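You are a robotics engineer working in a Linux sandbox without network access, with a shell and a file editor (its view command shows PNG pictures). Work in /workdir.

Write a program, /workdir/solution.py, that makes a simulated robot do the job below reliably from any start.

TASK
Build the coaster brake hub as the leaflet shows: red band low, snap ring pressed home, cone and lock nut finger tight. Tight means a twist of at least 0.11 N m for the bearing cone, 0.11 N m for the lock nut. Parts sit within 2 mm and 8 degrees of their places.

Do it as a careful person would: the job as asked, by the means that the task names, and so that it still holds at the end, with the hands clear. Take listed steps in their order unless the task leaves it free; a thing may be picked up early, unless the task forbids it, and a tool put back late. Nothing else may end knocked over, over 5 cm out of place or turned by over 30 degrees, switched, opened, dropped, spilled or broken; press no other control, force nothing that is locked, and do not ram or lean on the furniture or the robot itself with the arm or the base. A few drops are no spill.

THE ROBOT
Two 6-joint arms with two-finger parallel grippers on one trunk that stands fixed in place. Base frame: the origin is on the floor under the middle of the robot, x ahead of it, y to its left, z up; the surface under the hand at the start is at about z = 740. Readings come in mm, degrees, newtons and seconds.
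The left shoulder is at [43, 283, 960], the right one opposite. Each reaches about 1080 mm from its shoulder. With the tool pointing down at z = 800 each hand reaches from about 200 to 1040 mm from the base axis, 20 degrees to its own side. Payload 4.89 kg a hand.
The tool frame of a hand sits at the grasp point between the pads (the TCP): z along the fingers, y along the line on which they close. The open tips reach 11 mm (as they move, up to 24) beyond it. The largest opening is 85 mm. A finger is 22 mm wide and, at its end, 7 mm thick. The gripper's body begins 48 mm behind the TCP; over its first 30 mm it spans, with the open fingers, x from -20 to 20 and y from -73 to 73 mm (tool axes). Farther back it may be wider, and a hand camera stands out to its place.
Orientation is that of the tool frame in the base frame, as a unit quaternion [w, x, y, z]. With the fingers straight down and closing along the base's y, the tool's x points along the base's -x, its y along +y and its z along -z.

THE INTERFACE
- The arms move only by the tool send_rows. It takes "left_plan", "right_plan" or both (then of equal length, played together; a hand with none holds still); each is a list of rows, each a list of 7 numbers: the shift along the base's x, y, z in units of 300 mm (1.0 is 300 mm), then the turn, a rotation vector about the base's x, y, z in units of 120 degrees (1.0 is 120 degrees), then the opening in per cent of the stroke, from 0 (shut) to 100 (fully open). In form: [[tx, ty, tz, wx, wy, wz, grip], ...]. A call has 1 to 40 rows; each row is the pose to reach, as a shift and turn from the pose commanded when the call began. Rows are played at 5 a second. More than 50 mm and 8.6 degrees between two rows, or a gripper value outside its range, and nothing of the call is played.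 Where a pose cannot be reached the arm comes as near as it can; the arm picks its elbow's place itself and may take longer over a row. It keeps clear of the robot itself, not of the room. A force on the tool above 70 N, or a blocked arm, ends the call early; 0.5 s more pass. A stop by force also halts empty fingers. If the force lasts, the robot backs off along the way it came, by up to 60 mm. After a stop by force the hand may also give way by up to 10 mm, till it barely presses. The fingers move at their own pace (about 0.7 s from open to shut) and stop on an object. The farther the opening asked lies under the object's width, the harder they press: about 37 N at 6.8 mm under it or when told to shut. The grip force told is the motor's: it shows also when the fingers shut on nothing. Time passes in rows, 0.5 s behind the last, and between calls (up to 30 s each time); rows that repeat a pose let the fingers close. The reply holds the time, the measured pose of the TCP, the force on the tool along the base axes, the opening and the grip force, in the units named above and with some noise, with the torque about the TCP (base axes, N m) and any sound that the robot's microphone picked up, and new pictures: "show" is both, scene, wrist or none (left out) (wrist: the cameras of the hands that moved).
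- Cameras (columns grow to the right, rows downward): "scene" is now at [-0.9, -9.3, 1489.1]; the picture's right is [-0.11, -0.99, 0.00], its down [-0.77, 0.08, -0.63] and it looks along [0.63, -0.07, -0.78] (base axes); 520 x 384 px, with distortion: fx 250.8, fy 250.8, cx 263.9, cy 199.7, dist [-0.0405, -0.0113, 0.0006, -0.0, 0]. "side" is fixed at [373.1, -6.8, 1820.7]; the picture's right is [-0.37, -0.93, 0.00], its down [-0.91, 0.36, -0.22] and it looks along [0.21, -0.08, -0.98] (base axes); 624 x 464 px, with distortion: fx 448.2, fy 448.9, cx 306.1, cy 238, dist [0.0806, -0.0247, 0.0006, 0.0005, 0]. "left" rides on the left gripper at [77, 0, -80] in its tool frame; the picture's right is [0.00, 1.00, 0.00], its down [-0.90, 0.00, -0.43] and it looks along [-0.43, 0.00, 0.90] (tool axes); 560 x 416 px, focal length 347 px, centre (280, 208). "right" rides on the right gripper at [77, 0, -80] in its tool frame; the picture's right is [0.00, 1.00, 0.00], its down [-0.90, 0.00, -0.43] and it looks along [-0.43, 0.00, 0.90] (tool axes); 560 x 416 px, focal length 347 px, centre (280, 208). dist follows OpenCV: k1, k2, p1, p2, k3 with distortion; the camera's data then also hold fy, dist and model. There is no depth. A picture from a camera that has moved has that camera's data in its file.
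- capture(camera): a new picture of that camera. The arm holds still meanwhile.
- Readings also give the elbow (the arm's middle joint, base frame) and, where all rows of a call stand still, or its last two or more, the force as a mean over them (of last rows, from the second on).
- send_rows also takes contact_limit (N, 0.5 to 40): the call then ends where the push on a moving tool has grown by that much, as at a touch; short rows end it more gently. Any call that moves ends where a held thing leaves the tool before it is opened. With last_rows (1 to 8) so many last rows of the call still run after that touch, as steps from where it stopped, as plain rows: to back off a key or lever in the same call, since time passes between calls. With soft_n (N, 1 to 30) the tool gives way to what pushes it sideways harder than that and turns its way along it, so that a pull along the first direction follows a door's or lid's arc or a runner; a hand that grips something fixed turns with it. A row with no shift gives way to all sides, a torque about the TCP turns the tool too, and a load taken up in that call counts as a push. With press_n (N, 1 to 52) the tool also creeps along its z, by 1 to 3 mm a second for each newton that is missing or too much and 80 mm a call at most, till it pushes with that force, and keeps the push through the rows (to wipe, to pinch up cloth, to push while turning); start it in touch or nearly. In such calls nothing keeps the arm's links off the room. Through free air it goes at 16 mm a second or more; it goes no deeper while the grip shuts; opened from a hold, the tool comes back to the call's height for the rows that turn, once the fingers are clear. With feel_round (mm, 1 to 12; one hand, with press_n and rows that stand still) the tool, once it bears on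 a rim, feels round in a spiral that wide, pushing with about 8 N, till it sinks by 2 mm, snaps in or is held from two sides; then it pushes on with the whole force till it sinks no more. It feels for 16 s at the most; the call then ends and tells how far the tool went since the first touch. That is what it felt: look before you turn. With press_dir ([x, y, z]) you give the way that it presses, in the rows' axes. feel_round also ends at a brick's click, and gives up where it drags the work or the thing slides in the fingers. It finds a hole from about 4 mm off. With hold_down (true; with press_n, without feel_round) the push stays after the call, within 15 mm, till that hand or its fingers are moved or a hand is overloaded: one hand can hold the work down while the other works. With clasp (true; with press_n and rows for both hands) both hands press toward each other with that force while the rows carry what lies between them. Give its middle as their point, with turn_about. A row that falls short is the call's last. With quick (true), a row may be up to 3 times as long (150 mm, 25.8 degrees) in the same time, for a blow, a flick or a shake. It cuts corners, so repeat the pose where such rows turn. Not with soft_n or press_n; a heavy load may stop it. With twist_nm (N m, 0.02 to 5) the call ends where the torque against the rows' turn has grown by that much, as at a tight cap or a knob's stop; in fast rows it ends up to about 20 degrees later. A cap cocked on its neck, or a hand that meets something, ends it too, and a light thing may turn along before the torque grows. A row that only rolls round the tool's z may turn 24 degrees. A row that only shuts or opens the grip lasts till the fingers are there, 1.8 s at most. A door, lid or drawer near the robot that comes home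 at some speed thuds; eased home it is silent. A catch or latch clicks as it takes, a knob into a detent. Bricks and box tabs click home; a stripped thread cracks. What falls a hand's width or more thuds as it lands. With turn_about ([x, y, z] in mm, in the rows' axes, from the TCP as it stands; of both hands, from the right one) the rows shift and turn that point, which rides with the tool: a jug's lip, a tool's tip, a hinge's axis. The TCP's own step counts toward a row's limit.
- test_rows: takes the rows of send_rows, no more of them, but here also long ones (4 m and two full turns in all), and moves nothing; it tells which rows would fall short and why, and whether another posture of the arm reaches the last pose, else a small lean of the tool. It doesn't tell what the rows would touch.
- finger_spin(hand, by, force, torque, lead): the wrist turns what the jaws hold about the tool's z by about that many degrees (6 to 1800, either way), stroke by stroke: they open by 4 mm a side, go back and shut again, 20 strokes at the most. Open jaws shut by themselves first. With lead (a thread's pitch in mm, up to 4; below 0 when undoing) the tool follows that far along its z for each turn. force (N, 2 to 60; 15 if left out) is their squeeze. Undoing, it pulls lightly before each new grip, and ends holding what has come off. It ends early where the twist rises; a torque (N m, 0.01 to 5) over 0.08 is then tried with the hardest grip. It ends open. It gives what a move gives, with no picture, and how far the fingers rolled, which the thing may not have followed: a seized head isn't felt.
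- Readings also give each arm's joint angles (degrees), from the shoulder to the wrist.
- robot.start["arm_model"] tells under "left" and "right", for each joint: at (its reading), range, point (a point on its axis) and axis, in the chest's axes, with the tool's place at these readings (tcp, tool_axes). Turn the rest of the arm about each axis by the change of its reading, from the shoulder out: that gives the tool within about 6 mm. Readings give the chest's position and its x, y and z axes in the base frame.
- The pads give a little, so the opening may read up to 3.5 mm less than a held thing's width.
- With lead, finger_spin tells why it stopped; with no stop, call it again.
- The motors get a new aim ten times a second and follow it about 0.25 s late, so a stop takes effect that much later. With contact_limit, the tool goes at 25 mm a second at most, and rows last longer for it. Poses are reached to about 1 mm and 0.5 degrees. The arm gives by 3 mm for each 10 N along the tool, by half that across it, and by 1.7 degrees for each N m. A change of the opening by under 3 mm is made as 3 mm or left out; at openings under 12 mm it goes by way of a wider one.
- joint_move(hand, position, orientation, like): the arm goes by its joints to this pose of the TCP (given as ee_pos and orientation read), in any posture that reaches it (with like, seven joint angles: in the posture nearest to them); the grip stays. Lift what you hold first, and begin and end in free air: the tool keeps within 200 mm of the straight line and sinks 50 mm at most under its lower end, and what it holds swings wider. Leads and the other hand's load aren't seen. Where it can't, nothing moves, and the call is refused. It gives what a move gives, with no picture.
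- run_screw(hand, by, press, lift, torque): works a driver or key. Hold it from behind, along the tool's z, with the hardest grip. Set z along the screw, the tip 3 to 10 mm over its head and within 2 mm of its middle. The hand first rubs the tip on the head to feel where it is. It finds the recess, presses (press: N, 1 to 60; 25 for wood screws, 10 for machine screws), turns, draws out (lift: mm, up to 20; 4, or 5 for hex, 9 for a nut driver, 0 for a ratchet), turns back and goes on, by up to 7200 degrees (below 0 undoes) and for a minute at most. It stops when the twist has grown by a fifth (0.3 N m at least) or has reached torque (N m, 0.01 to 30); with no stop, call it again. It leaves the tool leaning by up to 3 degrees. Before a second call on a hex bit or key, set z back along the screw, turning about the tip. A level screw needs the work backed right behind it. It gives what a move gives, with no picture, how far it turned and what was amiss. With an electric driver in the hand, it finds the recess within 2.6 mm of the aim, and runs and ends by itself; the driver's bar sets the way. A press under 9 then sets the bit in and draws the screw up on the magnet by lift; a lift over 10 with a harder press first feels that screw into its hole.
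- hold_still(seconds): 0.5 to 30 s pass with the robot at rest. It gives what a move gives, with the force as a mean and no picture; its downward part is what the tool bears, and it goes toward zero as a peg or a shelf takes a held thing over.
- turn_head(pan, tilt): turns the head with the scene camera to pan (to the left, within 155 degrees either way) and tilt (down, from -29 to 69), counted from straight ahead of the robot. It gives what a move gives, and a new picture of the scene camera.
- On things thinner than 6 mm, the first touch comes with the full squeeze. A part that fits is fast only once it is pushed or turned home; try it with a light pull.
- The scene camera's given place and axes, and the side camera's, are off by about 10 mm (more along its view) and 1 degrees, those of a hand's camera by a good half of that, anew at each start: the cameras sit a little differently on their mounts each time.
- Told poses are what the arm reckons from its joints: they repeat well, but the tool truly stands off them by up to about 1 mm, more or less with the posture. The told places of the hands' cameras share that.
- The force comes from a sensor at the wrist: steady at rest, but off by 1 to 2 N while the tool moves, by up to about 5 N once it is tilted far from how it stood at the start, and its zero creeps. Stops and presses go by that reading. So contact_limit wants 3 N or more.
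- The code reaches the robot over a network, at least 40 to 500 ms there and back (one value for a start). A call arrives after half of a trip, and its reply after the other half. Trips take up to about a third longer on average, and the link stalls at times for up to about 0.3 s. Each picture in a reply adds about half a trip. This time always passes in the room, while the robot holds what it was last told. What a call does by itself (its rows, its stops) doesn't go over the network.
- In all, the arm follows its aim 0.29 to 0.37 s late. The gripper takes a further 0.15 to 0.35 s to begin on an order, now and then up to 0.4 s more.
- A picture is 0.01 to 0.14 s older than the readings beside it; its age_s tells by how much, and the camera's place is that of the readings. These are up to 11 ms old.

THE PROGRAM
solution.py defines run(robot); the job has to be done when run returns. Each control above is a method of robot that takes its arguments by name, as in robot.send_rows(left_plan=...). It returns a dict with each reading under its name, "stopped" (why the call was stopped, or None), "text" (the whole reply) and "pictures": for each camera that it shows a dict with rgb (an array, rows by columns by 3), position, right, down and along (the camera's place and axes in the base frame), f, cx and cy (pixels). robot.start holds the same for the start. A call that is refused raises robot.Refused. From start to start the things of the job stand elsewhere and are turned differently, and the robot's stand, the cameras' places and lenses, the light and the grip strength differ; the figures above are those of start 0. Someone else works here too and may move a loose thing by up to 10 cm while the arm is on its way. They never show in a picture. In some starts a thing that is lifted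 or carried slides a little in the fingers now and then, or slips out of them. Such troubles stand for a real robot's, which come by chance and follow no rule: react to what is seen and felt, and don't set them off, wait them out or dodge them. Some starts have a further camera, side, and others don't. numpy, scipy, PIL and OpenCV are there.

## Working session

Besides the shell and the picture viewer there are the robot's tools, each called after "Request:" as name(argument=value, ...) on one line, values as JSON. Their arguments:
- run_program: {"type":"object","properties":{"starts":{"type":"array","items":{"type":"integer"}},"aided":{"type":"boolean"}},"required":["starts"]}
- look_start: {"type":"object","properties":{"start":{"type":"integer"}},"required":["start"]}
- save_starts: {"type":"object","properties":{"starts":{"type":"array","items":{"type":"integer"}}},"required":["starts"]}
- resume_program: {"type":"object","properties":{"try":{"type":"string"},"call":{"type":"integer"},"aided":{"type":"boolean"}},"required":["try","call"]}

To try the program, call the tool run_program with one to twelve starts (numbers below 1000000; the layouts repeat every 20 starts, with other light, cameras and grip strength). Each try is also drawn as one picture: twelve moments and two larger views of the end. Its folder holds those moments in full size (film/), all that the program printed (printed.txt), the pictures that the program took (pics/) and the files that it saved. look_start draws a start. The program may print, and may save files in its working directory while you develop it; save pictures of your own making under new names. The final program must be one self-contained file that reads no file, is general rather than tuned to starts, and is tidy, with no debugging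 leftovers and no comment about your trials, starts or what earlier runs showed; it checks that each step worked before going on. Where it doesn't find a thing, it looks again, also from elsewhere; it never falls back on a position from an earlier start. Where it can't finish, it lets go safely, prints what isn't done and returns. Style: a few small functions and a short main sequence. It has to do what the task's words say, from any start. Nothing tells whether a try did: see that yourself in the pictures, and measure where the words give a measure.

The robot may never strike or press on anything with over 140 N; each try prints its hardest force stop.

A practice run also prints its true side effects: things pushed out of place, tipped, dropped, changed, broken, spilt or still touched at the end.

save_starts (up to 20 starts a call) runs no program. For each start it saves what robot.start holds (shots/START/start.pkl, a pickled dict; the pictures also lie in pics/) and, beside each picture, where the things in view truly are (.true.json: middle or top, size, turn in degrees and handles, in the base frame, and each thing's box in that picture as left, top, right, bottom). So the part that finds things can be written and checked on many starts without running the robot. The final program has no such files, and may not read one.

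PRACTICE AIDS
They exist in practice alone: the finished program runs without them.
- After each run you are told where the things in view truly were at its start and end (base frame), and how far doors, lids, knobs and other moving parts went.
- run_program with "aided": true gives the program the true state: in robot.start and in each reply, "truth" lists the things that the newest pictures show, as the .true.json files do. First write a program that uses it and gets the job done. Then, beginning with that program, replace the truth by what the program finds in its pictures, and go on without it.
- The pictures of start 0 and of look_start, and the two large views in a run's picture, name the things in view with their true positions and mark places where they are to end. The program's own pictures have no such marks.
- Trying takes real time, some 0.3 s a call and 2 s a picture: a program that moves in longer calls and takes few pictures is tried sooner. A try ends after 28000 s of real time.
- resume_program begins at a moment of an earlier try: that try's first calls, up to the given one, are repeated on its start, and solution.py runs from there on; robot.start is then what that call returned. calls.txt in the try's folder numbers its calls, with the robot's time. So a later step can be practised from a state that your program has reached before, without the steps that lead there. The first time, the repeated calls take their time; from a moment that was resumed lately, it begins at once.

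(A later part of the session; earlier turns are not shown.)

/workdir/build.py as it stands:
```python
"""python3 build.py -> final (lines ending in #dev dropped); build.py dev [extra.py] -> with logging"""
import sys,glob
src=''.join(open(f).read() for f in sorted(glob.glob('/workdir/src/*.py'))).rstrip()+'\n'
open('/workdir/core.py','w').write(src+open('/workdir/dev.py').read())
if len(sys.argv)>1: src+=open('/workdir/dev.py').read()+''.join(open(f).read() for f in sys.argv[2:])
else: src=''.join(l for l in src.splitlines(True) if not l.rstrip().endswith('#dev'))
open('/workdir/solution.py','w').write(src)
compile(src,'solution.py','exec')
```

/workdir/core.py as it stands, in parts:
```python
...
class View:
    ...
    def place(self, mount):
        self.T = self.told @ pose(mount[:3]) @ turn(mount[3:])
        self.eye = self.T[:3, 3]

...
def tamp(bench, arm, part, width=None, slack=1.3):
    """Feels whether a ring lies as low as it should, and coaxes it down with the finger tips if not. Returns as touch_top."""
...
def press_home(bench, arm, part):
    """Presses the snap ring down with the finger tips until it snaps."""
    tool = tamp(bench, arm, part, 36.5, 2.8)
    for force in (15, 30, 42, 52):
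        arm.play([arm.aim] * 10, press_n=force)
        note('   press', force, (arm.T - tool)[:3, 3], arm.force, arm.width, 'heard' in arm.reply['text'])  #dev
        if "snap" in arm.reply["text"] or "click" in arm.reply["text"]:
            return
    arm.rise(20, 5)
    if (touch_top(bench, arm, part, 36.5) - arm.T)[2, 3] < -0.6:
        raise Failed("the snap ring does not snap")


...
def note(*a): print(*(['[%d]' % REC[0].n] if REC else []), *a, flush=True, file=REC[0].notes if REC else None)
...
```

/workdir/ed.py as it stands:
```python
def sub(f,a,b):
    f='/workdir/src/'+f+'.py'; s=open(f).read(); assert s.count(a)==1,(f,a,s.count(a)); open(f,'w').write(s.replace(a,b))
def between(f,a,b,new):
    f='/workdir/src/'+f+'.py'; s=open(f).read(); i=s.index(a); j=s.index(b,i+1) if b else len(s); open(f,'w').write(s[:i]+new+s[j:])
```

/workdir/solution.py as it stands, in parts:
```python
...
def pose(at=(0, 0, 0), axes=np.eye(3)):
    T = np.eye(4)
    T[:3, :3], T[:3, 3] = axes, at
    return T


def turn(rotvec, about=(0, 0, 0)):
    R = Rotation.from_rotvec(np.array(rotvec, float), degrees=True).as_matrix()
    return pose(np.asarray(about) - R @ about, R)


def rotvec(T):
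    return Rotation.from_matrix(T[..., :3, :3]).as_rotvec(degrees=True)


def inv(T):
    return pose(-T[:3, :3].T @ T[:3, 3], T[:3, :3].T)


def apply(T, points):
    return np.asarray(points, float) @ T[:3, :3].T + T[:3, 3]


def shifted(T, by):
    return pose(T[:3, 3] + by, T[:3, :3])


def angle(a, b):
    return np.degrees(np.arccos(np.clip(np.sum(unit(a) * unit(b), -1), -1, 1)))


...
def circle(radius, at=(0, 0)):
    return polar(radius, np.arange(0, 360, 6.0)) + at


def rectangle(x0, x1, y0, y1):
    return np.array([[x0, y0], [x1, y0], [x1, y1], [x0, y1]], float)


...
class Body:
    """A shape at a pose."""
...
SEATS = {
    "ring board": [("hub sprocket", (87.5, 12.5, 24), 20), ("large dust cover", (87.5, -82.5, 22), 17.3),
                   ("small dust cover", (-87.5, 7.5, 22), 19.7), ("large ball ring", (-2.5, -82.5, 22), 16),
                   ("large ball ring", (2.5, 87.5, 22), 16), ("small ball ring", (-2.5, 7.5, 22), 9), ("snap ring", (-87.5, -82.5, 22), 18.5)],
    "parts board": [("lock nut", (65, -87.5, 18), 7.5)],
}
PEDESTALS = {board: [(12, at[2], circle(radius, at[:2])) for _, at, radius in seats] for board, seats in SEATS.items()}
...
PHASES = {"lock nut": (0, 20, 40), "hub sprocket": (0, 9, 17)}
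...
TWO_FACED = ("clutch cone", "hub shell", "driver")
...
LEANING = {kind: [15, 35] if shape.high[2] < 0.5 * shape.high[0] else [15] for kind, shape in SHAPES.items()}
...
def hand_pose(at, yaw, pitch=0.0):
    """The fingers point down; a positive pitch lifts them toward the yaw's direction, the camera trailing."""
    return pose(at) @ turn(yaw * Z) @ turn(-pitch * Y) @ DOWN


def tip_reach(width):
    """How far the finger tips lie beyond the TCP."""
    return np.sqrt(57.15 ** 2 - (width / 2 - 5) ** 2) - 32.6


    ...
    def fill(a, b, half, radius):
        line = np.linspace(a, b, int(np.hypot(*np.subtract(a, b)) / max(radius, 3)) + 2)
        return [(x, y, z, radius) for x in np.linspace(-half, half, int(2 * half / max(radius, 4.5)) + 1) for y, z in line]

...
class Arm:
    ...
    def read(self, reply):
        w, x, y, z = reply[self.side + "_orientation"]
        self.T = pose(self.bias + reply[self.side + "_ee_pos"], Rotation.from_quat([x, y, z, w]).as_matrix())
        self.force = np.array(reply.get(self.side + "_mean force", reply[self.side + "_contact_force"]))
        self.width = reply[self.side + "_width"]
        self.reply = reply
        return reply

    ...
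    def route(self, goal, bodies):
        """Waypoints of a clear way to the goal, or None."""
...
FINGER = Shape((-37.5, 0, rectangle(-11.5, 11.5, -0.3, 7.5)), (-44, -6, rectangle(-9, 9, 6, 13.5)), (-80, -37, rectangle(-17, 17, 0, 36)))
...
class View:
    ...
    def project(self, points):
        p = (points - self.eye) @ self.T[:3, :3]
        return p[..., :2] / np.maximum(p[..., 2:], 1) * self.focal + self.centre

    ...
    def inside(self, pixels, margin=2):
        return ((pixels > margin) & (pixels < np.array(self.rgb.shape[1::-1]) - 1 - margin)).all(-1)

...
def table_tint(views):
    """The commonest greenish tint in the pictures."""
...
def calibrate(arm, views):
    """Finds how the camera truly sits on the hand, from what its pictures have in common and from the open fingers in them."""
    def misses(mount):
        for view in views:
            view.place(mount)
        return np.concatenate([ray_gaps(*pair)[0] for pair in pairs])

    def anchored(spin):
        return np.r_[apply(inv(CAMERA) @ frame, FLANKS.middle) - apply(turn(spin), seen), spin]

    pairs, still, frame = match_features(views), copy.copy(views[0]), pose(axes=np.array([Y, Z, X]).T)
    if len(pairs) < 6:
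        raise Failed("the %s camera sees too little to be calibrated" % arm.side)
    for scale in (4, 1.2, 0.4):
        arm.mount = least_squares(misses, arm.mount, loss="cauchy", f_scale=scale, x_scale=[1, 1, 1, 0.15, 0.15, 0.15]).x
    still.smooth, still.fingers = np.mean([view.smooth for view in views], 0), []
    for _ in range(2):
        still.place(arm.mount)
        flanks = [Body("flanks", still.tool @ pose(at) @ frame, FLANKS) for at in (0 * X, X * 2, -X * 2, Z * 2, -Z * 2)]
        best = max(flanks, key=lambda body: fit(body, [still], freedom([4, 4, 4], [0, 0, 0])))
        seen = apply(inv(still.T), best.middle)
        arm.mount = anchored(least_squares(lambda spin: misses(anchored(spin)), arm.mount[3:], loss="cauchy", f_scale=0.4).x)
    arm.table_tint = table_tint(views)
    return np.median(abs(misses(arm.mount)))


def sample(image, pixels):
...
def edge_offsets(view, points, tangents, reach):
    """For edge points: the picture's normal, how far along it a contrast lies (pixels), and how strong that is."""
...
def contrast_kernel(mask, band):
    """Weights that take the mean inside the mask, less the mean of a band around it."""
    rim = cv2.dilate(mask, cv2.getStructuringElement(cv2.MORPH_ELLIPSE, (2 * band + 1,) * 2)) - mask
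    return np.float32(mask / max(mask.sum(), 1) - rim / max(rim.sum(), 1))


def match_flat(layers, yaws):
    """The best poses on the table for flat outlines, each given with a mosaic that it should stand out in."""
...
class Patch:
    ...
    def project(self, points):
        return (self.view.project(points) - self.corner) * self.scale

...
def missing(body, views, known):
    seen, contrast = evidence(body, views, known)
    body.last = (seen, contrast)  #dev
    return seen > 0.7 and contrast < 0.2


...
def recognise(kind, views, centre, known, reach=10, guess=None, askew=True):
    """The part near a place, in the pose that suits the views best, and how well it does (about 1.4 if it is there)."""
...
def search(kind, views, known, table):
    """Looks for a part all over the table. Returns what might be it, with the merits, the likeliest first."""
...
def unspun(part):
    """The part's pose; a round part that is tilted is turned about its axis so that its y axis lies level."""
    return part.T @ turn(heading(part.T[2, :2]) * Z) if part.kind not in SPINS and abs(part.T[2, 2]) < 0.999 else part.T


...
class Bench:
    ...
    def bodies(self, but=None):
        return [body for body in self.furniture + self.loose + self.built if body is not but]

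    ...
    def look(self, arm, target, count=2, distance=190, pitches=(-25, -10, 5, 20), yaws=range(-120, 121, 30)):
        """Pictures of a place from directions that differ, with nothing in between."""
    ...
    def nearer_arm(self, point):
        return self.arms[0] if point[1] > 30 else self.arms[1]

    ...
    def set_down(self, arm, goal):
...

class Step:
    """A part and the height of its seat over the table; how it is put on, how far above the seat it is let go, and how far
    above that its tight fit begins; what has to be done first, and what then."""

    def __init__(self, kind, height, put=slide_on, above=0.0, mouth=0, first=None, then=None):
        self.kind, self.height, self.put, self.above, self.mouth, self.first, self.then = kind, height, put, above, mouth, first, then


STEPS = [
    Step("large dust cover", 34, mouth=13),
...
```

```bash
cd /workdir && cat src/e_find.py
```

```text
# ---------------------------------------------------------------- finding things

CELL = 3.0
GRID = np.stack(np.meshgrid(np.arange(240, 1080, CELL), np.arange(-660, 660, CELL), [TABLE]), -1)[:, :, 0]


def ground(points, bodies, inset=0.0):
    """The points, moved to the height of the table or of the board or base plate that they lie over by more than the inset."""
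    height = np.full(points.shape[:-1], TABLE)
    for body in bodies:
        if body.kind in GROUND:
            top = body.shape.layers[0]
            height[top.distance(apply(inv(body.T), points) * [1, 1, 0] + top.z1 / 2 * Z) < -inset] = TABLE + top.z1
    return np.concatenate([points[..., :2], height[..., None]], -1)


def mosaic(views, material, points, known=()):
    """How much the views agree that they show the material at the points."""
    total, count = 0, 0.3
    for view in views:
        pixels, free = view.project(points), view.open_to_view(known)
        weight = view.inside(pixels) * (np.linalg.norm(points - view.eye, axis=-1) < 580)
        total, count = total + weight * sample(view.materials[material] * free, pixels), count + weight * sample(free, pixels)
    return np.float32(total / count)


def contrast_kernel(mask, band):
    """Weights that take the mean inside the mask, less the mean of a band around it."""
    rim = cv2.dilate(mask, cv2.getStructuringElement(cv2.MORPH_ELLIPSE, (2 * band + 1,) * 2)) - mask
    return np.float32(mask / max(mask.sum(), 1) - rim / max(rim.sum(), 1))


def match_flat(layers, yaws):
    """The best poses on the table for flat outlines, each given with a mosaic that it should stand out in."""
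    found = []
    for yaw in yaws:
        score = 0
        for image, outlines, band in layers:
            half = int(max(abs(outline).max() for outline in outlines) * 1.42 / CELL) + band + 1
            mask = np.zeros((2 * half + 1,) * 2, np.uint8)
            for outline in outlines:
                cv2.fillPoly(mask, [np.int32((outline @ turn(yaw * Z)[:2, :2].T / CELL + half) * 16)], 1, shift=4)
            score = score + cv2.filter2D(image, -1, contrast_kernel(mask, band), borderType=cv2.BORDER_CONSTANT)
        found.append((score.max(), pose(GRID.reshape(-1, 3)[score.argmax()]) @ turn(yaw * Z)))
    return max(found, key=lambda item: item[0])


def find_table(views):
    """Per cell of the grid, how far inside the table top it lies."""
    green = cv2.morphologyEx(np.uint8(mosaic(views, "table", GRID) > 0.6), cv2.MORPH_OPEN, np.ones((7, 7)))
    if not green.any():
        raise Failed("the table is not to be seen")
    top = cv2.fillConvexPoly(np.zeros_like(green), cv2.convexHull(cv2.findNonZero(green)), 1)
    return cv2.distanceTransform(np.pad(top, 1), cv2.DIST_L2, 3)[1:-1, 1:-1] * CELL


def find_furniture(views, table):
    """The two boards, the fixture and the leaflet."""
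    flat, yaws, found = freedom([3, 3, 0], [0, 0, 3]), range(0, 360, 4), []
    wood, steel = mosaic(views, "wood", GRID + 12 * Z), mosaic(views, "steel", GRID + 25 * Z)
    for kind, seats in SEATS.items():
        outlines = [SHAPES[part].layers[-1].loops[0] + at[:2] for part, at, _ in seats if part not in METALS]
        board = Body(kind, match_flat([(wood, SHAPES[kind].layers[0].loops, 4), (steel / 2, outlines, 2)], yaws)[1])
        fit(board, views, flat)
        wood[board.distance(GRID + 6 * Z) < 0] = 0
        found.append(board)
    steel = mosaic(views, "steel", GRID + 33 * Z) * (ground(GRID, found)[..., 2] == TABLE) * (table > 0)
    found.append(Body("fixture", match_flat([(steel, [circle(20), np.array(ARM_OUTLINE)], 3)], yaws)[1]))
    fit(found[-1], views, flat)
    paper = mosaic(views, "steel", GRID + 3 * Z, found) * (GRID[..., 0] > found[-1].T[0, 3] + 50)
    front = match_flat([(paper, [rectangle(0, 60, -210, 210)], 5), (-paper, [rectangle(-20, 0, -210, 210)], 1)], range(-40, 41, 2))[1]
    found.append(Body("leaflet", front @ turn(90 * X)))
    return found


@functools.lru_cache(None)
def rests(kind, tilt):
    """The poses in which a part may rest at that tilt, its middle over the origin."""
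    shape, found = SHAPES[kind], []
    spins = range(0, 360, 45 if tilt else 15) if kind == "brake shoe" else [30] if tilt == 90 else PHASES.get(kind, [0])
    yaws = range(0, 180 if tilt == 90 and kind not in TWO_FACED else 360, 45 if tilt in LEANING[kind] else 20) if tilt % 180 else [0]
    for yaw, spin in itertools.product(yaws, spins):
        T = turn(yaw * Z) @ turn(tilt * Y) @ turn(spin * Z)
        found.append(shifted(T, -apply(T, shape.middle) * [1, 1, 0] - apply(T, shape.points)[:, 2].min() * Z))
    return found


class Patch:
    """The part of a view around a point, at about a millimetre to the pixel, as evidence for a material."""

    def __init__(self, view, centre, radius, material, known):
        self.view, self.size = view, 2 * int(radius) + 1
        self.scale = (centre - view.eye) @ view.T[:3, 2] / view.focal
        self.corner = view.project(centre) - int(radius) / self.scale
        free, warp = view.open_to_view(known), np.c_[np.eye(2), -self.corner] * self.scale
        self.free, self.evidence = (cv2.warpAffine(cv2.GaussianBlur(image, (0, 0), 0.3 / self.scale), warp, (self.size,) * 2)
                                    for image in (free, free * view.materials[material]))

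    def project(self, points):
        return (self.view.project(points) - self.corner) * self.scale

    def rate(self, body, shifts):
        """For shifts of the body: how well its silhouette stands out, and how much of it can be seen."""
        mask = body.paint(np.zeros((self.size,) * 2, np.uint8), self.project)
        left, top, width, height = cv2.boundingRect(mask)
        mask = np.pad(mask[top:top + height, left:left + width], 4)
        at = self.project(body.middle + shifts) - self.project(body.middle) + [left - 4, top - 4]
        return [sample(cv2.filter2D(image, -1, kernel, anchor=(0, 0), borderType=cv2.BORDER_CONSTANT), at)
                for image, kernel in ((self.evidence, contrast_kernel(mask, 4)), (self.free, np.float32(mask / max(mask.sum(), 1))))]


def patches(views, kind, centre, reach, known):
    """Patches of the nearest views that show the place."""
    views = [view for view in views if view.inside(view.project(centre), 5) and 60 < (centre - view.eye) @ view.T[:3, 2] < 520]
    views = sorted(views, key=lambda view: np.linalg.norm(centre - view.eye))[:7]
    return [Patch(view, centre, 1.3 * (SHAPES[kind].radius + reach) + 8, METALS.get(kind, "steel"), known) for view in views]


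def standing_out(body, near, shifts=np.zeros((1, 3))):
    contrast, seen = np.sum([patch.rate(body, shifts) for patch in near], 0)
    return contrast / np.maximum(seen, 0.4 + 0.2 * len(near))


def evidence(body, views, known):
    """How well the views show the body's place, and how well the body stands out there."""
    near = patches(views, body.kind, body.middle, 3, known)
    if not near:
        return 0, 0
    shifts = np.array([(x, y, 0) for x in range(-3, 4) for y in range(-3, 4)])
    return sum(patch.rate(body, shifts)[1][24] for patch in near), standing_out(body, near, shifts).max()


def missing(body, views, known):
    seen, contrast = evidence(body, views, known)
    body.last = (seen, contrast)  #dev
    return seen > 0.7 and contrast < 0.2


def seen_pixels(points, view, covers):
    """The pixels of those points that the view shows."""
    hidden = np.any([cover.hides(points, view.eye) for cover in (*covers, *view.fingers)], 0)
    return view.project(points[view.inside(view.project(points)) & ~hidden])


def band_share(shell, views):
    """How much of the place where the shell should have its band is red."""
    band, reds = apply(shell.T, np.c_[circle(21.6), np.full(60, 25)]), [0]
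    for view in views:
        pixels = seen_pixels(band, view, [shell])
        if len(pixels):
            tint = sample(view.tints() - view.arm.table_tint, pixels)
            reds.extend((tint[:, 0] > 0.4) & (tint[:, 1] > -0.15))
    return np.mean(reds)


def copper_share(shoe, views, bodies):
    """How much of the place where a shoe should have its back shows neither steel nor paint."""
    back, bare = np.array([(*polar(16.6, way), height) for way in range(-65, 66, 5) for height in range(6, 23, 4)]), [0]
    for view in views:
        facing = angle(back * [1, 1, 0], apply(inv(shoe.T), view.eye) - back) < 75
        pixels = seen_pixels(apply(shoe.T, back[facing]), view, bodies)
        if len(pixels):
            bare.extend(sample(view.materials["steel"] + view.materials["table"], pixels))
    return 1 - np.mean(bare)


def fit_resting(body, views, known, propped):
    """Fits a part that rests flat or, if propped, leans on something. A shoe on its side may also have rolled."""
    moves, reaches = freedom([3, 3, 3 * propped], [6 * propped, 6 * propped, 8]), (5, 3, 2, 1.5)
    if body.kind == "brake shoe" and abs(body.T[2, 2]) < 0.9:
        rolling, floor = moves.copy(), body.lowest
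        rolling[2, 2], rolling[3:, 3] = 2, 15 * body.T[:3, 2]
        fit(body, views, rolling, known, reaches)
        body.T = shifted(body.T, (floor - body.lowest) * Z)
    share, points = fit(body, views, moves, known, reaches), apply(body.T, body.shape.points)
    sunk = (ground(points, known, 2) - points)[:, 2].max()
    if sunk > 0.3:
        body.T = shifted(body.T, sunk * Z)
        return fit(body, views, freedom([3, 3, 0], [0, 0, 8]), known, reaches)
    return share


def relief(centre, span, known):
    """Per millimetre around a place, the height of what a part could lie or lean on there."""
    cells = centre + np.stack(np.mgrid[-span:span + 1, -span:span + 1, :1], -1)[:, :, 0]
    heights = np.full(cells.shape[:2], TABLE)
    for body in [body for body in known if body.T[2, 2] > 0.995 and body.distance(centre[None])[0] < 1.5 * span]:
        for layer in [layer for layer in body.shape.layers if body.T[2, 3] + layer.z1 < TABLE + 45]:
            over = layer.distance(apply(inv(body.T), cells) * [1, 1, 0] + (layer.z0 + layer.z1) / 2 * Z) < -0.5
            heights[over] = np.maximum(heights[over], body.T[2, 3] + layer.z1)
    return heights


def rough_poses(kind, near, centre, known, reach, askew):
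    """Poses in which the part stands out well, each with how well, whether it leans, and a bonus for being likely."""
    def perched(T):
        points = apply(T, SHAPES[kind].points[::2])
        cells = np.int32((places[:, None] - centre + points)[..., :2] + len(heights) / 2)
        return np.c_[places[:, :2], (heights[cells[..., 0], cells[..., 1]] - points[:, 2]).max(1)]

    steps, found = np.arange(-reach, reach + 0.1), []
    base, places = ground(centre, known), ground(centre + np.array([(x, y, 0) for x in steps for y in steps]), known)
    heights = relief(base, int(reach + SHAPES[kind].radius) + 2, known)
    cases = [(tilt, tilt in LEANING[kind], False) for tilt in (0, *LEANING[kind], *LYING.get(kind, ()))]
    if np.ptp(heights) > 2:
        cases += [(tilt, tilt > 0, True) for tilt in (0, *range(30, 160 if kind in TWO_FACED else 100, 20)) if askew or not tilt]
    for tilt, propped, raised in cases:
        options = [(T, perched(T) if raised else places) for T in rests(kind, tilt)]
        scores = [(standing_out(Body(kind, shifted(T, base)), near, spots - base), T, spots) for T, spots in options]
        for score, T, spots in sorted(scores, key=lambda item: -item[0].max())[:3]:
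            found.append((score.max(), shifted(T, spots[score.argmax()]), propped, -0.06 * (raised and not propped)))
    return found


def reversed_ends(body, before, known):
    """For a part whose ends look alike: whether its pose has them the other way round than before or, if it has toppled,
    than a fall from the nearest edge leaves them."""
    if before is not None and abs(body.T[:3, 2] @ before[:3, 2]) > 0.5:
        return body.T[:3, 2] @ before[:3, 2] < 0
    ends = apply(body.T, body.shape.middle * [[1, 1, 0], [1, 1, 2]]) * [1, 1, 0] + (TABLE + 3) * Z
    foot, top = np.min([other.distance(ends) for other in known if other.kind in GROUND], 0)
    return abs(body.T[2, 2]) < 0.5 and top < foot


def recognise(kind, views, centre, known, reach=10, guess=None, askew=True):
    """The part near a place, in the pose that suits the views best, and how well it does (about 1.4 if it is there)."""
    near = patches(views, kind, centre, reach, known)
    if not near:
        return None, 0
    views, guesses = [patch.view for patch in near], rough_poses(kind, near, centre, known, reach, askew)
    least, found = max(score for score, *_ in guesses) - 0.2, []
    if guess is not None:
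        on_pedestal = guess[2, 2] > 0.999 and guess[2, 3] > ground(centre, known)[2] + 4
        guesses += [(1, guess @ turn(spin * Z), False, 0.04 + 0.1 * on_pedestal) for spin in PHASES.get(kind, [0])] + [(1, guess, True, 0.04)]
    for score, T, propped, bonus in guesses:
        if score > least:
            body = Body(kind, T)
            merit = fit_resting(body, views, known, propped) + standing_out(body, near)[0] + bonus
            merit += 0.3 * band_share(body, views) if kind == "hub shell" else 0
            tilt, points = angle(body.T[:3, 2], Z), apply(body.T, body.shape.points)
            merit += 0.06 * (clearance(points[None], np.zeros(len(points)), known, -2)[0] + 2)
            found.append((body, merit - 0.14 * propped - 0.3 * (propped and tilt < 3) + 0.04 * (tilt < 1)))
    found.sort(key=lambda item: -item[1]); found[0][0].alts = found  #dev
    body, merit = max(found, key=lambda item: item[1])
    if kind not in TWO_FACED and reversed_ends(body, guess, known):
        body.reverse()
    return body, merit


def shining_through(body, views, others):
    """The share of the other bodies' edges that are to be seen although the body should hide them."""
    shares = [0.25] * 5
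    for other in others:
        if other.distance(apply(body.T, body.shape.points)).min() < 20:
            rest, other = [cover for cover in others if cover is not other], Body(other.kind, other.T, other.shape)
            fit(other, views, freedom([0.5, 0.5, 0.5], [0, 0, 0]), rest, (3, 2, 1.5))
            for view in views:
                points, tangents = seen_edges(other, view, rest)
                hidden = body.hides(apply(other.T, points), view.eye)
                if hidden.any():
                    _, offset, strength = edge_offsets(view, apply(other.T, points[hidden]), tangents[hidden] @ other.T[:3, :3].T, 1.5)
                    shares.extend(strength * np.exp(-0.5 * (offset / 0.8) ** 2))
    return np.mean(shares)


def fit_spin(body, views, known, spins):
    """Turns the driver or the sprocket about its axis by the one of the spins at which the views show its keys."""
    seen = Body(body.kind, body.T)
    fit(seen, views, freedom([2, 2, 1], [0, 0, 0]), known)
    trials = [Body(body.kind, seen.T @ turn(spin * Z), KEYS[body.kind]) for spin in spins]
    shares = [fit(trial, views, freedom([0.3, 0.3, 0.3], [0, 0, 1.5]), known, (2, 1.5)) for trial in trials]
    note('   spins', np.sort(shares)[::-1][:4], np.median(shares), heading(trials[np.argmax(shares)].T[:3, 0]))  #dev
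    body.T = body.T @ turn(heading((inv(body.T) @ trials[np.argmax(shares)].T)[:3, 0]) * Z)


def search(kind, views, known, table):
    """Looks for a part all over the table. Returns what might be it, with the merits, the likeliest first."""
    shape = SHAPES[kind]
    points, size = ground(GRID, known) + min(shape.middle[2], 15) * Z, min(shape.radius, 25) / CELL
    image = mosaic(views, METALS.get(kind, "steel"), points, known) * (table > 6)
    peaks = cv2.GaussianBlur(image, (0, 0), 0.5 * size) - cv2.GaussianBlur(image, (0, 0), 1.3 * size)
    if len(LEANING[kind]) > 1:
        outline = Body(kind, np.eye(4)).paint(np.zeros((31, 31), np.uint8), lambda p: p[:, :2] / CELL + 15)
        peaks = np.maximum(peaks, cv2.filter2D(image, -1, contrast_kernel(outline, 2)))
    found, top = [(None, 0)], max(peaks.max(), 0.1)
    while peaks.max() > 0.25 * top and len(found) < 9 and found[-1][1] < 1.2:
        centre = points.reshape(-1, 3)[peaks.argmax()]
        peaks[np.linalg.norm(points - centre, axis=-1) < shape.radius + 12] = 0
        found.append(recognise(kind, views, centre, known, 8 + int(0.25 * shape.radius), askew=False))
    return sorted(found, key=lambda item: -item[1])
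```

```bash
cd /workdir && cp -r src src_055 && python3 - <<'E'
from ed import *
sub('d_vision',"    arm.table_tint = table_tint(views)\n    return np.median(abs(misses(arm.mount)))\n","    misses(arm.mount)\n    arm.table_tint = table_tint(views)\n")
E
grep -n "calibrate(" src/*.py | cut -c1-150
cat > lint.py <<'E'
import ast,re,collections,sys
s=open('/workdir/solution.py').read(); t=ast.parse(s)
words=collections.Counter(re.findall(r'[A-Za-z_]\w*',s))
for n in ast.walk(t):
    if isinstance(n,(ast.FunctionDef,ast.ClassDef)) and words[n.name]<2 and n.name not in('run','__init__'): print('unused',n.name)
    if isinstance(n,ast.FunctionDef):
        loads={x.id for x in ast.walk(n) if isinstance(x,ast.Name) and isinstance(x.ctx,ast.Load)}
        stores={x.id for x in ast.walk(n) if isinstance(x,ast.Name) and isinstance(x.ctx,ast.Store)}|{a.arg for a in n.args.args}
        u=stores-loads-{'_','self'}
        if u: print('unused in',n.name,u)
        if n.end_lineno-n.lineno>26: print('long',n.name,n.end_lineno-n.lineno)
for n in t.body:
    if isinstance(n,ast.Assign):
        for x in ast.walk(n.targets[0]):
            if isinstance(x,ast.Name) and words[x.id]<2: print('unused const',x.id)
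import builtins
defined={x.id for x in ast.walk(t) if isinstance(x,ast.Name) and isinstance(x.ctx,ast.Store)}|{x.name for x in ast.walk(t) if isinstance(x,(ast.FunctionDef,ast.ClassDef,ast.ExceptHandler))}|{x.arg for x in ast.walk(t) if isinstance(x,ast.arg)}|{a.asname or a.name for x in ast.walk(t) if isinstance(x,(ast.Import,ast.ImportFrom)) for a in x.names}|set(dir(builtins))
print('undefined',{x.id for x in ast.walk(t) if isinstance(x,ast.Name)}-defined)
attrs={x.attr for x in ast.walk(t) if isinstance(x,ast.Attribute) and isinstance(x.ctx,ast.Store)}-{x.attr for x in ast.walk(t) if isinstance(x,ast.Attribute) and isinstance(x.ctx,ast.Load)}
print('attrs never read',attrs)
L=s.split('\n'); print(len(L),'lines; longest',sorted(map(len,L))[-5:],'over 140:',sum(len(l)>140 for l in L),'over 130:',sum(len(l)>130 for l in L),'over 120:',sum(len(l)>120 for l in L))
print([l for l in L if re.search(r'note\(|dump\(|truth|open\(|pickle|#dev',l)])
E
python3 build.py && python3 lint.py; grep -n -B3 -A2 "^# -----" solution.py | grep -c "^[0-9]*-$"
```

```text
src/d_vision.py:101:def calibrate(arm, views):
src/g_bench.py:85:            calibrate(arm, views[-1])
src/g_bench.py:92:            calibrate(arm, far + near)
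unused in press_home {'tool'}
undefined set()
attrs never read set()
1825 lines; longest [142, 143, 143, 147, 150] over 140: 6 over 130: 34 over 120: 91
['def shifts_into_open(part, bodies):', '    for shift in shifts_into_open(part, bodies):']
23
```

```bash
cd /workdir && python3 - <<'E'
from ed import *
sub('d_vision',"    misses(arm.mount)\n    arm.table_tint","    for view in views:\n        view.place(arm.mount)\n    arm.table_tint")
sub('h_job',"    tool = tamp(bench, arm, part, 36.5, 2.8)\n","    tamp(bench, arm, part, 36.5, 2.8)\n")
sub('h_job',"note('   press', force, (arm.T - tool)[:3, 3], arm.force","note('   press', force, arm.T[:3, 3], arm.force")
E
python3 -c "import black" 2>&1 | tail -1; awk 'length>130 && !/#dev$/ {print FILENAME":"FNR":"$0}' src/*.py | sed 's/^src\///'
```

```text
ModuleNotFoundError: No module named 'black'
b_kit.py:20:                   ("large ball ring", (2.5, 87.5, 22), 16), ("small ball ring", (-2.5, 7.5, 22), 9), ("snap ring", (-87.5, -82.5, 22), 18.5)],
b_kit.py:32:    "parts board": Shape((0, 12, rectangle(-110, 110, -122.5, 122.5)), *PEDESTALS["parts board"], (12, 22, circle(7.5, (-75, -2.5))),
b_kit.py:53:# A line along which the pads may bear on a part: the width there, its lowest and highest z, its x, and the frame that it is given in.
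b_kit.py:83:    "table": [((0, 0, 0), (0.035, 0.03, 0.35)), ((-0.04, -0.02, -0.7), (0.05, 0.05, 0.35)), ((0.13, -0.02, 0.1), (0.1, 0.03, 0.25))],
b_kit.py:85:    "steel": [((0.16, 0.19, -0.2), (0.05, 0.07, 0.8)), ((0.06, 0.1, -1.7), (0.12, 0.14, 0.45)), ((0.65, 0.08, -0.4), (0.25, 0.08, 0.5))],
c_arm.py:30:    finger = np.array(fill((y + 3.5, tip - 3.5), (y + 3.5, tip - 34), 7.5, 3.5) + fill((y + 0.5, tip - 0.5), (y + 6.5, tip - 0.5), 10, 0.5)
c_arm.py:101:        return np.minimum.reduce([np.degrees(bend) - 14, 155 - np.degrees(bend), 215 - nod, nod + 20, 68 - abs(angle(tool, across) - 90),
c_arm.py:123:        count = int(max(np.linalg.norm(B[:3, 3] - A[:3, 3]) / step, 1.15 * np.hypot(spin, np.linalg.norm(lean[1] - lean[0])) / turn_step)) + 1
c_arm.py:124:        return [pose(A[:3, 3] * (1 - s) + B[:3, 3] * s) @ turn(lean[0] * (1 - s) + lean[1] * s) @ hand_pose((0, 0, 0), yaw[0] + s * spin)
c_arm.py:131:            rows = [[*((T[:3, 3] - self.aim[:3, 3]) / 300).tolist(), *(rotvec(T @ inv(self.aim)) / 120).tolist(), self.opening / 0.85]
c_arm.py:174:            """Waypoints from T up to the height: straight, or first back along the tool, toward open ground, or righting the tool."""
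c_arm.py:186:        ends = [(T, min(0.75 * gap - 0.7, 12)) for T, gap in zip((self.aim, goal), self.room([self.aim, goal], bodies, held=self.held))]
d_vision.py:4:FINGER = Shape((-37.5, 0, rectangle(-11.5, 11.5, -0.3, 7.5)), (-44, -6, rectangle(-9, 9, 6, 13.5)), (-80, -37, rectangle(-17, 17, 0, 36)))
d_vision.py:20:        self.fingers = [Body("finger", self.tool @ turn(a * Z) @ pose((0, arm.width / 2, tip_reach(arm.width))), FINGER) for a in (0, 180)]
d_vision.py:46:        odds = {name: sum((1 + np.sum(((tints - np.float32(mid)) / np.float32(spread)) ** 2, -1) / 6) ** -4.5 / np.float32(np.prod(spread))
d_vision.py:56:            if body.kind not in SEATS and depth > 20 and self.inside(self.project(body.middle), -1.5 * self.focal * body.shape.radius / depth):
d_vision.py:130:    return cv2.remap(image, flat, None, cv2.INTER_LINEAR, borderMode=cv2.BORDER_REPLICATE).reshape(pixels.shape[:-1] + image.shape[2:])
d_vision.py:180:                pull = np.c_[normal, -np.sum(normal * local[:, :2], 1) / local[:, 2]] @ view.T[:3, :3].T * (view.focal / local[:, 2:])
e_find.py:73:    front = match_flat([(paper, [rectangle(0, 60, -210, 210)], 5), (-paper, [rectangle(-20, 0, -210, 210)], 1)], range(-40, 41, 2))[1]
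e_find.py:83:    yaws = range(0, 180 if tilt == 90 and kind not in TWO_FACED else 360, 45 if tilt in LEANING[kind] else 20) if tilt % 180 else [0]
e_find.py:111:                for image, kernel in ((self.evidence, contrast_kernel(mask, 4)), (self.free, np.float32(mask / max(mask.sum(), 1))))]
e_find.py:236:        guesses += [(1, guess @ turn(spin * Z), False, 0.04 + 0.1 * on_pedestal) for spin in PHASES.get(kind, [0])] + [(1, guess, True, 0.04)]
e_find.py:263:                    _, offset, strength = edge_offsets(view, apply(other.T, points[hidden]), tangents[hidden] @ other.T[:3, :3].T, 1.5)
f_plan.py:22:        for z, yaw in itertools.product({high - 1.5, (low + high) / 2 if high - low > 7 else high - 1.5}, (0, 180) if kind == "brake shoe" else (0,)):
f_plan.py:52:        ease -= 1.2 * ((np.linalg.norm((poses - T)[:, :3, 3], axis=1) < 30) & (np.linalg.norm(rotvec(poses @ inv(T)), axis=1) < 18))
f_plan.py:97:    around = part.middle + np.array([(*polar(part.shape.radius + more, a), 0) for more in (0, 10, 20, 35) for a in range(0, 360, 20)])
f_plan.py:120:        merits = np.array([np.min([rate(arm, pose(s * shift) @ tools, bodies, 0, 0, 3) for s in np.linspace(0, 1, 5)], 0) - aside for arm in arms])
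g_bench.py:69:            spread = np.min([angle(eyes - target, view.eye - target) for view in views], 0) if views else -angle(eyes - target, Z) / 2
g_bench.py:126:                seen, merit = recognise(kind, self.look(self.nearer_arm(part.middle), part.middle, 3), part.middle, self.bodies(), 14)
g_bench.py:157:            if other is not part and np.linalg.norm(other.middle - part.middle) < 130 and missing(other, views, self.bodies(but=other)):
g_bench.py:185:        """A way to stand a part up on a free spot or, failing that, to lay it down there so that this can be done next; or None."""
g_bench.py:193:            lying = [yaw @ turn(-heading(part.T[:3, 2]) * Z) @ pose(axes=unspun(part)[:3, :3]) for yaw in yaws[5:8] if part.T[2, 2] < 0.7]
g_bench.py:302:        self.set_down(arm, goals[next((k for k in np.argsort(-merits)[:8] if arm.route(shifted(tools[k], 23 * Z), self.bodies())), 0)])
h_job.py:190:        self.kind, self.height, self.put, self.above, self.mouth, self.first, self.then = kind, height, put, above, mouth, first, then
```

```bash
cd /workdir && python3 build.py && cp solution.py /tmp/before.py && cat > e11.py <<'E'
from ed import *
def brk(f, a, b, ind):
    "pure line break between a and b"
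    sub(f, a + ' ' + b, a + '\n' + ' ' * ind + b)
sub('b_kit','''    "ring board": [("hub sprocket", (87.5, 12.5, 24), 20), ("large dust cover", (87.5, -82.5, 22), 17.3),
                   ("small dust cover", (-87.5, 7.5, 22), 19.7), ("large ball ring", (-2.5, -82.5, 22), 16),
                   ("large ball ring", (2.5, 87.5, 22), 16), ("small ball ring", (-2.5, 7.5, 22), 9), ("snap ring", (-87.5, -82.5, 22), 18.5)],''',
'''    "ring board": [("hub sprocket", (87.5, 12.5, 24), 20), ("large dust cover", (87.5, -82.5, 22), 17.3),
                   ("small dust cover", (-87.5, 7.5, 22), 19.7), ("large ball ring", (-2.5, -82.5, 22), 16),
                   ("large ball ring", (2.5, 87.5, 22), 16), ("small ball ring", (-2.5, 7.5, 22), 9),
                   ("snap ring", (-87.5, -82.5, 22), 18.5)],''')
brk('b_kit','*PEDESTALS["parts board"],','(12, 22, circle(7.5',25)
sub('b_kit',"# A line along which the pads may bear on a part: the width there, its lowest and highest z, its x, and the frame that it is given in.",
 "# A line along which the pads may bear on a part: the width there, its lowest and highest z, its x, and its frame.")
brk('b_kit','(0.05, 0.05, 0.35)),','((0.13, -0.02',14)
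brk('b_kit','(0.12, 0.14, 0.45)),','((0.65, 0.08',14)
brk('c_arm','7.5, 3.5)','+ fill((y + 0.5',22)
sub('c_arm','''nod + 20, 68 - abs(angle(tool, across) - 90),
                                  168 - abs(roll), (camera - 90) / 2, ahead / 2]), roll, links''','''nod + 20,
                                  68 - abs(angle(tool, across) - 90), 168 - abs(roll), (camera - 90) / 2, ahead / 2]), roll, links''')
brk('c_arm','B[:3, 3] - A[:3, 3]) / step,','1.15 * np.hypot',24)
sub('c_arm',''' @ hand_pose((0, 0, 0), yaw[0] + s * spin)
                for s in''','''
                @ hand_pose((0, 0, 0), yaw[0] + s * spin) for s in''')
sub('c_arm',''' / 120).tolist(), self.opening / 0.85]
                    for T in part]''',''' / 120).tolist(),
                     self.opening / 0.85] for T in part]''')
sub('c_arm','"""Waypoints from T up to the height: straight, or first back along the tool, toward open ground, or righting the tool."""',
 '"""Ways from T up to the height: straight, or first back along the tool, toward open ground, or righting it."""')
brk('c_arm','min(0.75 * gap - 0.7, 12))','for T, gap in zip',16)
brk('d_vision','rectangle(-9, 9, 6, 13.5)),','(-80, -37',15)
brk('d_vision','tip_reach(arm.width))), FINGER)','for a in (0, 180)',24)
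sub('d_vision',''' ** -4.5 / np.float32(np.prod(spread))
                          for mid, spread in modes)''',''' ** -4.5
                          / np.float32(np.prod(spread)) for mid, spread in modes)''')
sub('d_vision','''            if body.kind not in SEATS and depth > 20 and self.inside(self.project(body.middle), -1.5 * self.focal * body.shape.radius / depth):
''','''            near = depth > 20 and self.inside(self.project(body.middle), -1.5 * self.focal * body.shape.radius / depth)
            if near and body.kind not in SEATS:
''')
sub('d_vision','''    return cv2.remap(image, flat, None, cv2.INTER_LINEAR, borderMode=cv2.BORDER_REPLICATE).reshape(pixels.shape[:-1] + image.shape[2:])''',
'''    values = cv2.remap(image, flat, None, cv2.INTER_LINEAR, borderMode=cv2.BORDER_REPLICATE)
    return values.reshape(pixels.shape[:-1] + image.shape[2:])''')
sub('d_vision','''                pull = np.c_[normal, -np.sum(normal * local[:, :2], 1) / local[:, 2]] @ view.T[:3, :3].T * (view.focal / local[:, 2:])''',
'''                pull = np.c_[normal, -np.sum(normal * local[:, :2], 1) / local[:, 2]]
                pull = pull @ view.T[:3, :3].T * (view.focal / local[:, 2:])''')
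sub('e_find','''    front = match_flat([(paper, [rectangle(0, 60, -210, 210)], 5), (-paper, [rectangle(-20, 0, -210, 210)], 1)], range(-40, 41, 2))[1]
    found.append(Body("leaflet", front @ turn(90 * X)))''','''    front = [(paper, [rectangle(0, 60, -210, 210)], 5), (-paper, [rectangle(-20, 0, -210, 210)], 1)]
    found.append(Body("leaflet", match_flat(front, range(-40, 41, 2))[1] @ turn(90 * X)))''')
sub('e_find','''    yaws = range(0, 180 if tilt == 90 and kind not in TWO_FACED else 360, 45 if tilt in LEANING[kind] else 20) if tilt % 180 else [0]''',
'''    period = 180 if tilt == 90 and kind not in TWO_FACED else 360
    yaws = range(0, period, 45 if tilt in LEANING[kind] else 20) if tilt % 180 else [0]''')
brk('e_find','contrast_kernel(mask, 4)),','(self.free, np.float32',38)
sub('e_find',''' for spin in PHASES.get(kind, [0])] + [(1, guess, True, 0.04)]''',''' for spin in PHASES.get(kind, [0])]
        guesses.append((1, guess, True, 0.04))''')
sub('e_find','''                    _, offset, strength = edge_offsets(view, apply(other.T, points[hidden]), tangents[hidden] @ other.T[:3, :3].T, 1.5)''',
'''                    points, tangents = apply(other.T, points[hidden]), tangents[hidden] @ other.T[:3, :3].T
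                    _, offset, strength = edge_offsets(view, points, tangents, 1.5)''')
sub('f_plan','''        for z, yaw in itertools.product({high - 1.5, (low + high) / 2 if high - low > 7 else high - 1.5}, (0, 180) if kind == "brake shoe" else (0,)):''',
'''        heights = {high - 1.5, (low + high) / 2 if high - low > 7 else high - 1.5}
        for z, yaw in itertools.product(heights, (0, 180) if kind == "brake shoe" else (0,)):''')
sub('f_plan','''        ease -= 1.2 * ((np.linalg.norm((poses - T)[:, :3, 3], axis=1) < 30) & (np.linalg.norm(rotvec(poses @ inv(T)), axis=1) < 18))''',
'''        shift, spin = np.linalg.norm((poses - T)[:, :3, 3], axis=1), np.linalg.norm(rotvec(poses @ inv(T)), axis=1)
        ease -= 1.2 * ((shift < 30) & (spin < 18))''')
brk('f_plan','radius + more, a), 0)','for more in',37)
brk('f_plan','np.linspace(0, 1, 5)], 0) - aside','for arm in arms',27)
sub('g_bench','''            spread = np.min([angle(eyes - target, view.eye - target) for view in views], 0) if views else -angle(eyes - target, Z) / 2''',
'''            spread = np.min([angle(eyes - target, view.eye - target) for view in views] or [-angle(eyes - target, Z) / 2], 0)''')
sub('g_bench','''                seen, merit = recognise(kind, self.look(self.nearer_arm(part.middle), part.middle, 3), part.middle, self.bodies(), 14)''',
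'''                near = self.look(self.nearer_arm(part.middle), part.middle, 3)
                seen, merit = recognise(kind, near, part.middle, self.bodies(), 14)''')
sub('g_bench','''            if other is not part and np.linalg.norm(other.middle - part.middle) < 130 and missing(other, views, self.bodies(but=other)):''',
'''            neighbour = other is not part and np.linalg.norm(other.middle - part.middle) < 130
            if neighbour and missing(other, views, self.bodies(but=other)):''')
sub('g_bench','"""A way to stand a part up on a free spot or, failing that, to lay it down there so that this can be done next; or None."""',
 '"""A way to stand a part up on a free spot or else to lay it down there so that this can be done next; or None."""')
brk('g_bench','pose(axes=unspun(part)[:3, :3])','for yaw in yaws[5:8]',21)
sub('g_bench','''        self.set_down(arm, goals[next((k for k in np.argsort(-merits)[:8] if arm.route(shifted(tools[k], 23 * Z), self.bodies())), 0)])''',
'''        best = next((k for k in np.argsort(-merits)[:8] if arm.route(shifted(tools[k], 23 * Z), self.bodies())), 0)
        self.set_down(arm, goals[best])''')
between('h_job','class Step:','STEPS = [','''# A part and the height of its seat over the table; how it is put on, how far above the seat it is let go, and how far
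# above that its tight fit begins; what has to be done first, and what then.
Step = collections.namedtuple("Step", "kind height put above mouth first then", defaults=(slide_on, 0.0, 0, None, None))
''')
E
python3 e11.py && python3 - <<'E'
s=open('/workdir/build.py').read()
s=s.replace("open('/workdir/solution.py','w')","import re; src=re.sub(r'\\n+(# -{20})',r'\\n\\n\\n\\1',src)\nopen('/workdir/solution.py','w')")
open('/workdir/build.py','w').write(s)
E
python3 build.py && python3 lint.py && grep -n -B3 -A6 "^Step = " solution.py && python3 - <<'E'
import ast,difflib
a,b=(ast.unparse(ast.parse(open(f).read())).split('\n') for f in ('/tmp/before.py','/workdir/solution.py'))
print(sum(l[0] in '+-' for l in difflib.unified_diff(a,b,n=0,lineterm='')),'changed statements')
E
```

```text
undefined set()
attrs never read set()
1846 lines; longest [129, 129, 130, 130, 130] over 140: 0 over 130: 0 over 120: 61
['def shifts_into_open(part, bodies):', '    for shift in shifts_into_open(part, bodies):']
1662-
1663-# A part and the height of its seat over the table; how it is put on, how far above the seat it is let go, and how far
1664-# above that its tight fit begins; what has to be done first, and what then.
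1665:Step = collections.namedtuple("Step", "kind height put above mouth first then", defaults=(slide_on, 0.0, 0, None, None))
1666-STEPS = [
1667-    Step("large dust cover", 34, mouth=13),
1668-    Step("large ball ring", 38, mouth=9),
1669-    Step("clutch spring", 56),
1670-    Step("brake shoe", 45, lay_on),
1671-    Step("brake shoe", 45, lay_on),
53 changed statements
```

```bash
cd /workdir && python3 -c "import solution" && md5sum solution.py
```

```text
fe8a69b73a145e644ecfb87ae3645a91  solution.py
```

Request:
run_program(starts=[61,62])

```text
start 61: the program ran to its end; ended at 1714 s after 678 calls; force stops 0; side effects: none; picture: runs/056_start61/film.png
truly, at the start (base frame, mm): large dust cover middle [546.0, 148.0, 764.0], turned -74.0 degrees; large ball ring middle [522.0, 234.0, 765.0], turned -74.0 degrees; clutch spring middle [744.0, -403.0, 747.0], turned -145.0 degrees; brake shoe middle [713.0, -446.0, 753.0], turned 63.0 degrees; brake shoe middle [876.0, -127.0, 753.0], turned 98.0 degrees; clutch cone middle [619.0, -103.0, 758.0], turned 143.0 degrees; hub shell middle [608.0, -404.0, 775.0], turned -106.0 degrees; large ball ring middle [686.0, 276.0, 765.0], turned -74.0 degrees; driver middle [684.0, 33.0, 756.0], turned 95.0 degrees; small dust cover middle [585.0, 341.0, 763.0], turned -74.0 degrees; hub sprocket middle [638.0, 174.0, 765.0], turned -74.0 degrees; small ball ring middle [608.0, 259.0, 764.0], turned -74.0 degrees; snap ring middle [498.0, 316.0, 764.0], turned -74.0 degrees; bearing cone middle [772.0, -58.0, 745.0], turned -69.0 degrees; lock nut middle [664.0, -328.0, 762.0], turned -88.0 degrees; hub parts board middle [749.0, -259.0, 754.0], turned -88.0 degrees
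truly, at the end (base frame, mm): large dust cover middle [650.0, -60.0, 776.0], turned 14.0 degrees; large ball ring middle [650.0, -60.0, 781.0], turned -121.0 degrees; brake shoe middle [641.0, -60.0, 798.0], turned 89.0 degrees; brake shoe middle [659.0, -60.0, 798.0], turned -90.0 degrees; clutch cone middle [650.0, -60.0, 819.0], turned -113.0 degrees; hub shell middle [650.0, -60.0, 813.0], turned -75.0 degrees; large ball ring middle [650.0, -60.0, 847.0], turned -105.0 degrees; driver middle [650.0, -60.0, 844.0], turned 36.0 degrees; small dust cover middle [650.0, -60.0, 855.0], turned -119.0 degrees; hub sprocket middle [650.0, -60.0, 858.0], turned -84.0 degrees; small ball ring middle [650.0, -60.0, 863.0], turned -120.0 degrees; snap ring middle [650.0, -60.0, 861.0], turned -118.0 degrees; bearing cone middle [650.0, -60.0, 872.0], turned -82.0 degrees; lock nut middle [650.0, -60.0, 882.0], turned -75.0 degrees
Trouble: the brake shoe is no longer where it was.
The hub is built.

start 62: the program ran to its end; ended at 1546 s after 615 calls; force stops 0; side effects: none; picture: runs/056_start62/film.png
truly, at the start (base frame, mm): large dust cover middle [641.0, 158.0, 764.0], turned -74.0 degrees; large ball ring middle [617.0, 244.0, 765.0], turned -74.0 degrees; clutch spring middle [854.0, -370.0, 748.0], turned 177.0 degrees; brake shoe middle [631.0, -355.0, 753.0], turned 34.0 degrees; brake shoe middle [665.0, -238.0, 753.0], turned -39.0 degrees; clutch cone middle [610.0, -12.0, 752.0], turned -93.0 degrees; hub shell middle [756.0, 21.0, 778.0], turned -125.0 degrees; large ball ring middle [782.0, 285.0, 765.0], turned -74.0 degrees; driver middle [847.0, 61.0, 760.0], turned -126.0 degrees; small dust cover middle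 [681.0, 350.0, 763.0], turned -74.0 degrees; hub sprocket middle [733.0, 183.0, 765.0], turned -74.0 degrees; small ball ring middle [704.0, 268.0, 764.0], turned -74.0 degrees; snap ring middle [594.0, 326.0, 764.0], turned -74.0 degrees; bearing cone middle [851.0, -238.0, 757.0], turned -146.0 degrees; lock nut middle [717.0, -314.0, 762.0], turned -91.0 degrees; ring board middle [697.0, 264.0, 753.0], turned -74.0 degrees
truly, at the end (base frame, mm): large dust cover middle [700.0, -10.0, 776.0], turned 164.0 degrees; large ball ring middle [700.0, -9.0, 781.0], turned -106.0 degrees; clutch spring middle [701.0, -10.0, 803.0], turned 145.0 degrees; brake shoe middle [690.0, -11.0, 798.0], turned 91.0 degrees; brake shoe middle [710.0, -9.0, 798.0], turned -89.0 degrees; clutch cone middle [700.0, -10.0, 819.0], turned -105.0 degrees; hub shell middle [701.0, -10.0, 813.0], turned -154.0 degrees; large ball ring middle [701.0, -10.0, 847.0], turned -109.0 degrees; driver middle [700.0, -10.0, 844.0], turned -136.0 degrees; small dust cover middle [701.0, -9.0, 855.0], turned -121.0 degrees; hub sprocket middle [701.0, -9.0, 858.0], turned -137.0 degrees; small ball ring middle [701.0, -10.0, 863.0], turned -91.0 degrees; snap ring middle [700.0, -10.0, 861.0], turned -118.0 degrees; bearing cone middle [700.0, -10.0, 872.0], turned -129.0 degrees; lock nut middle [700.0, -10.0, 882.0], turned -76.0 degrees
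The hub is built.
```

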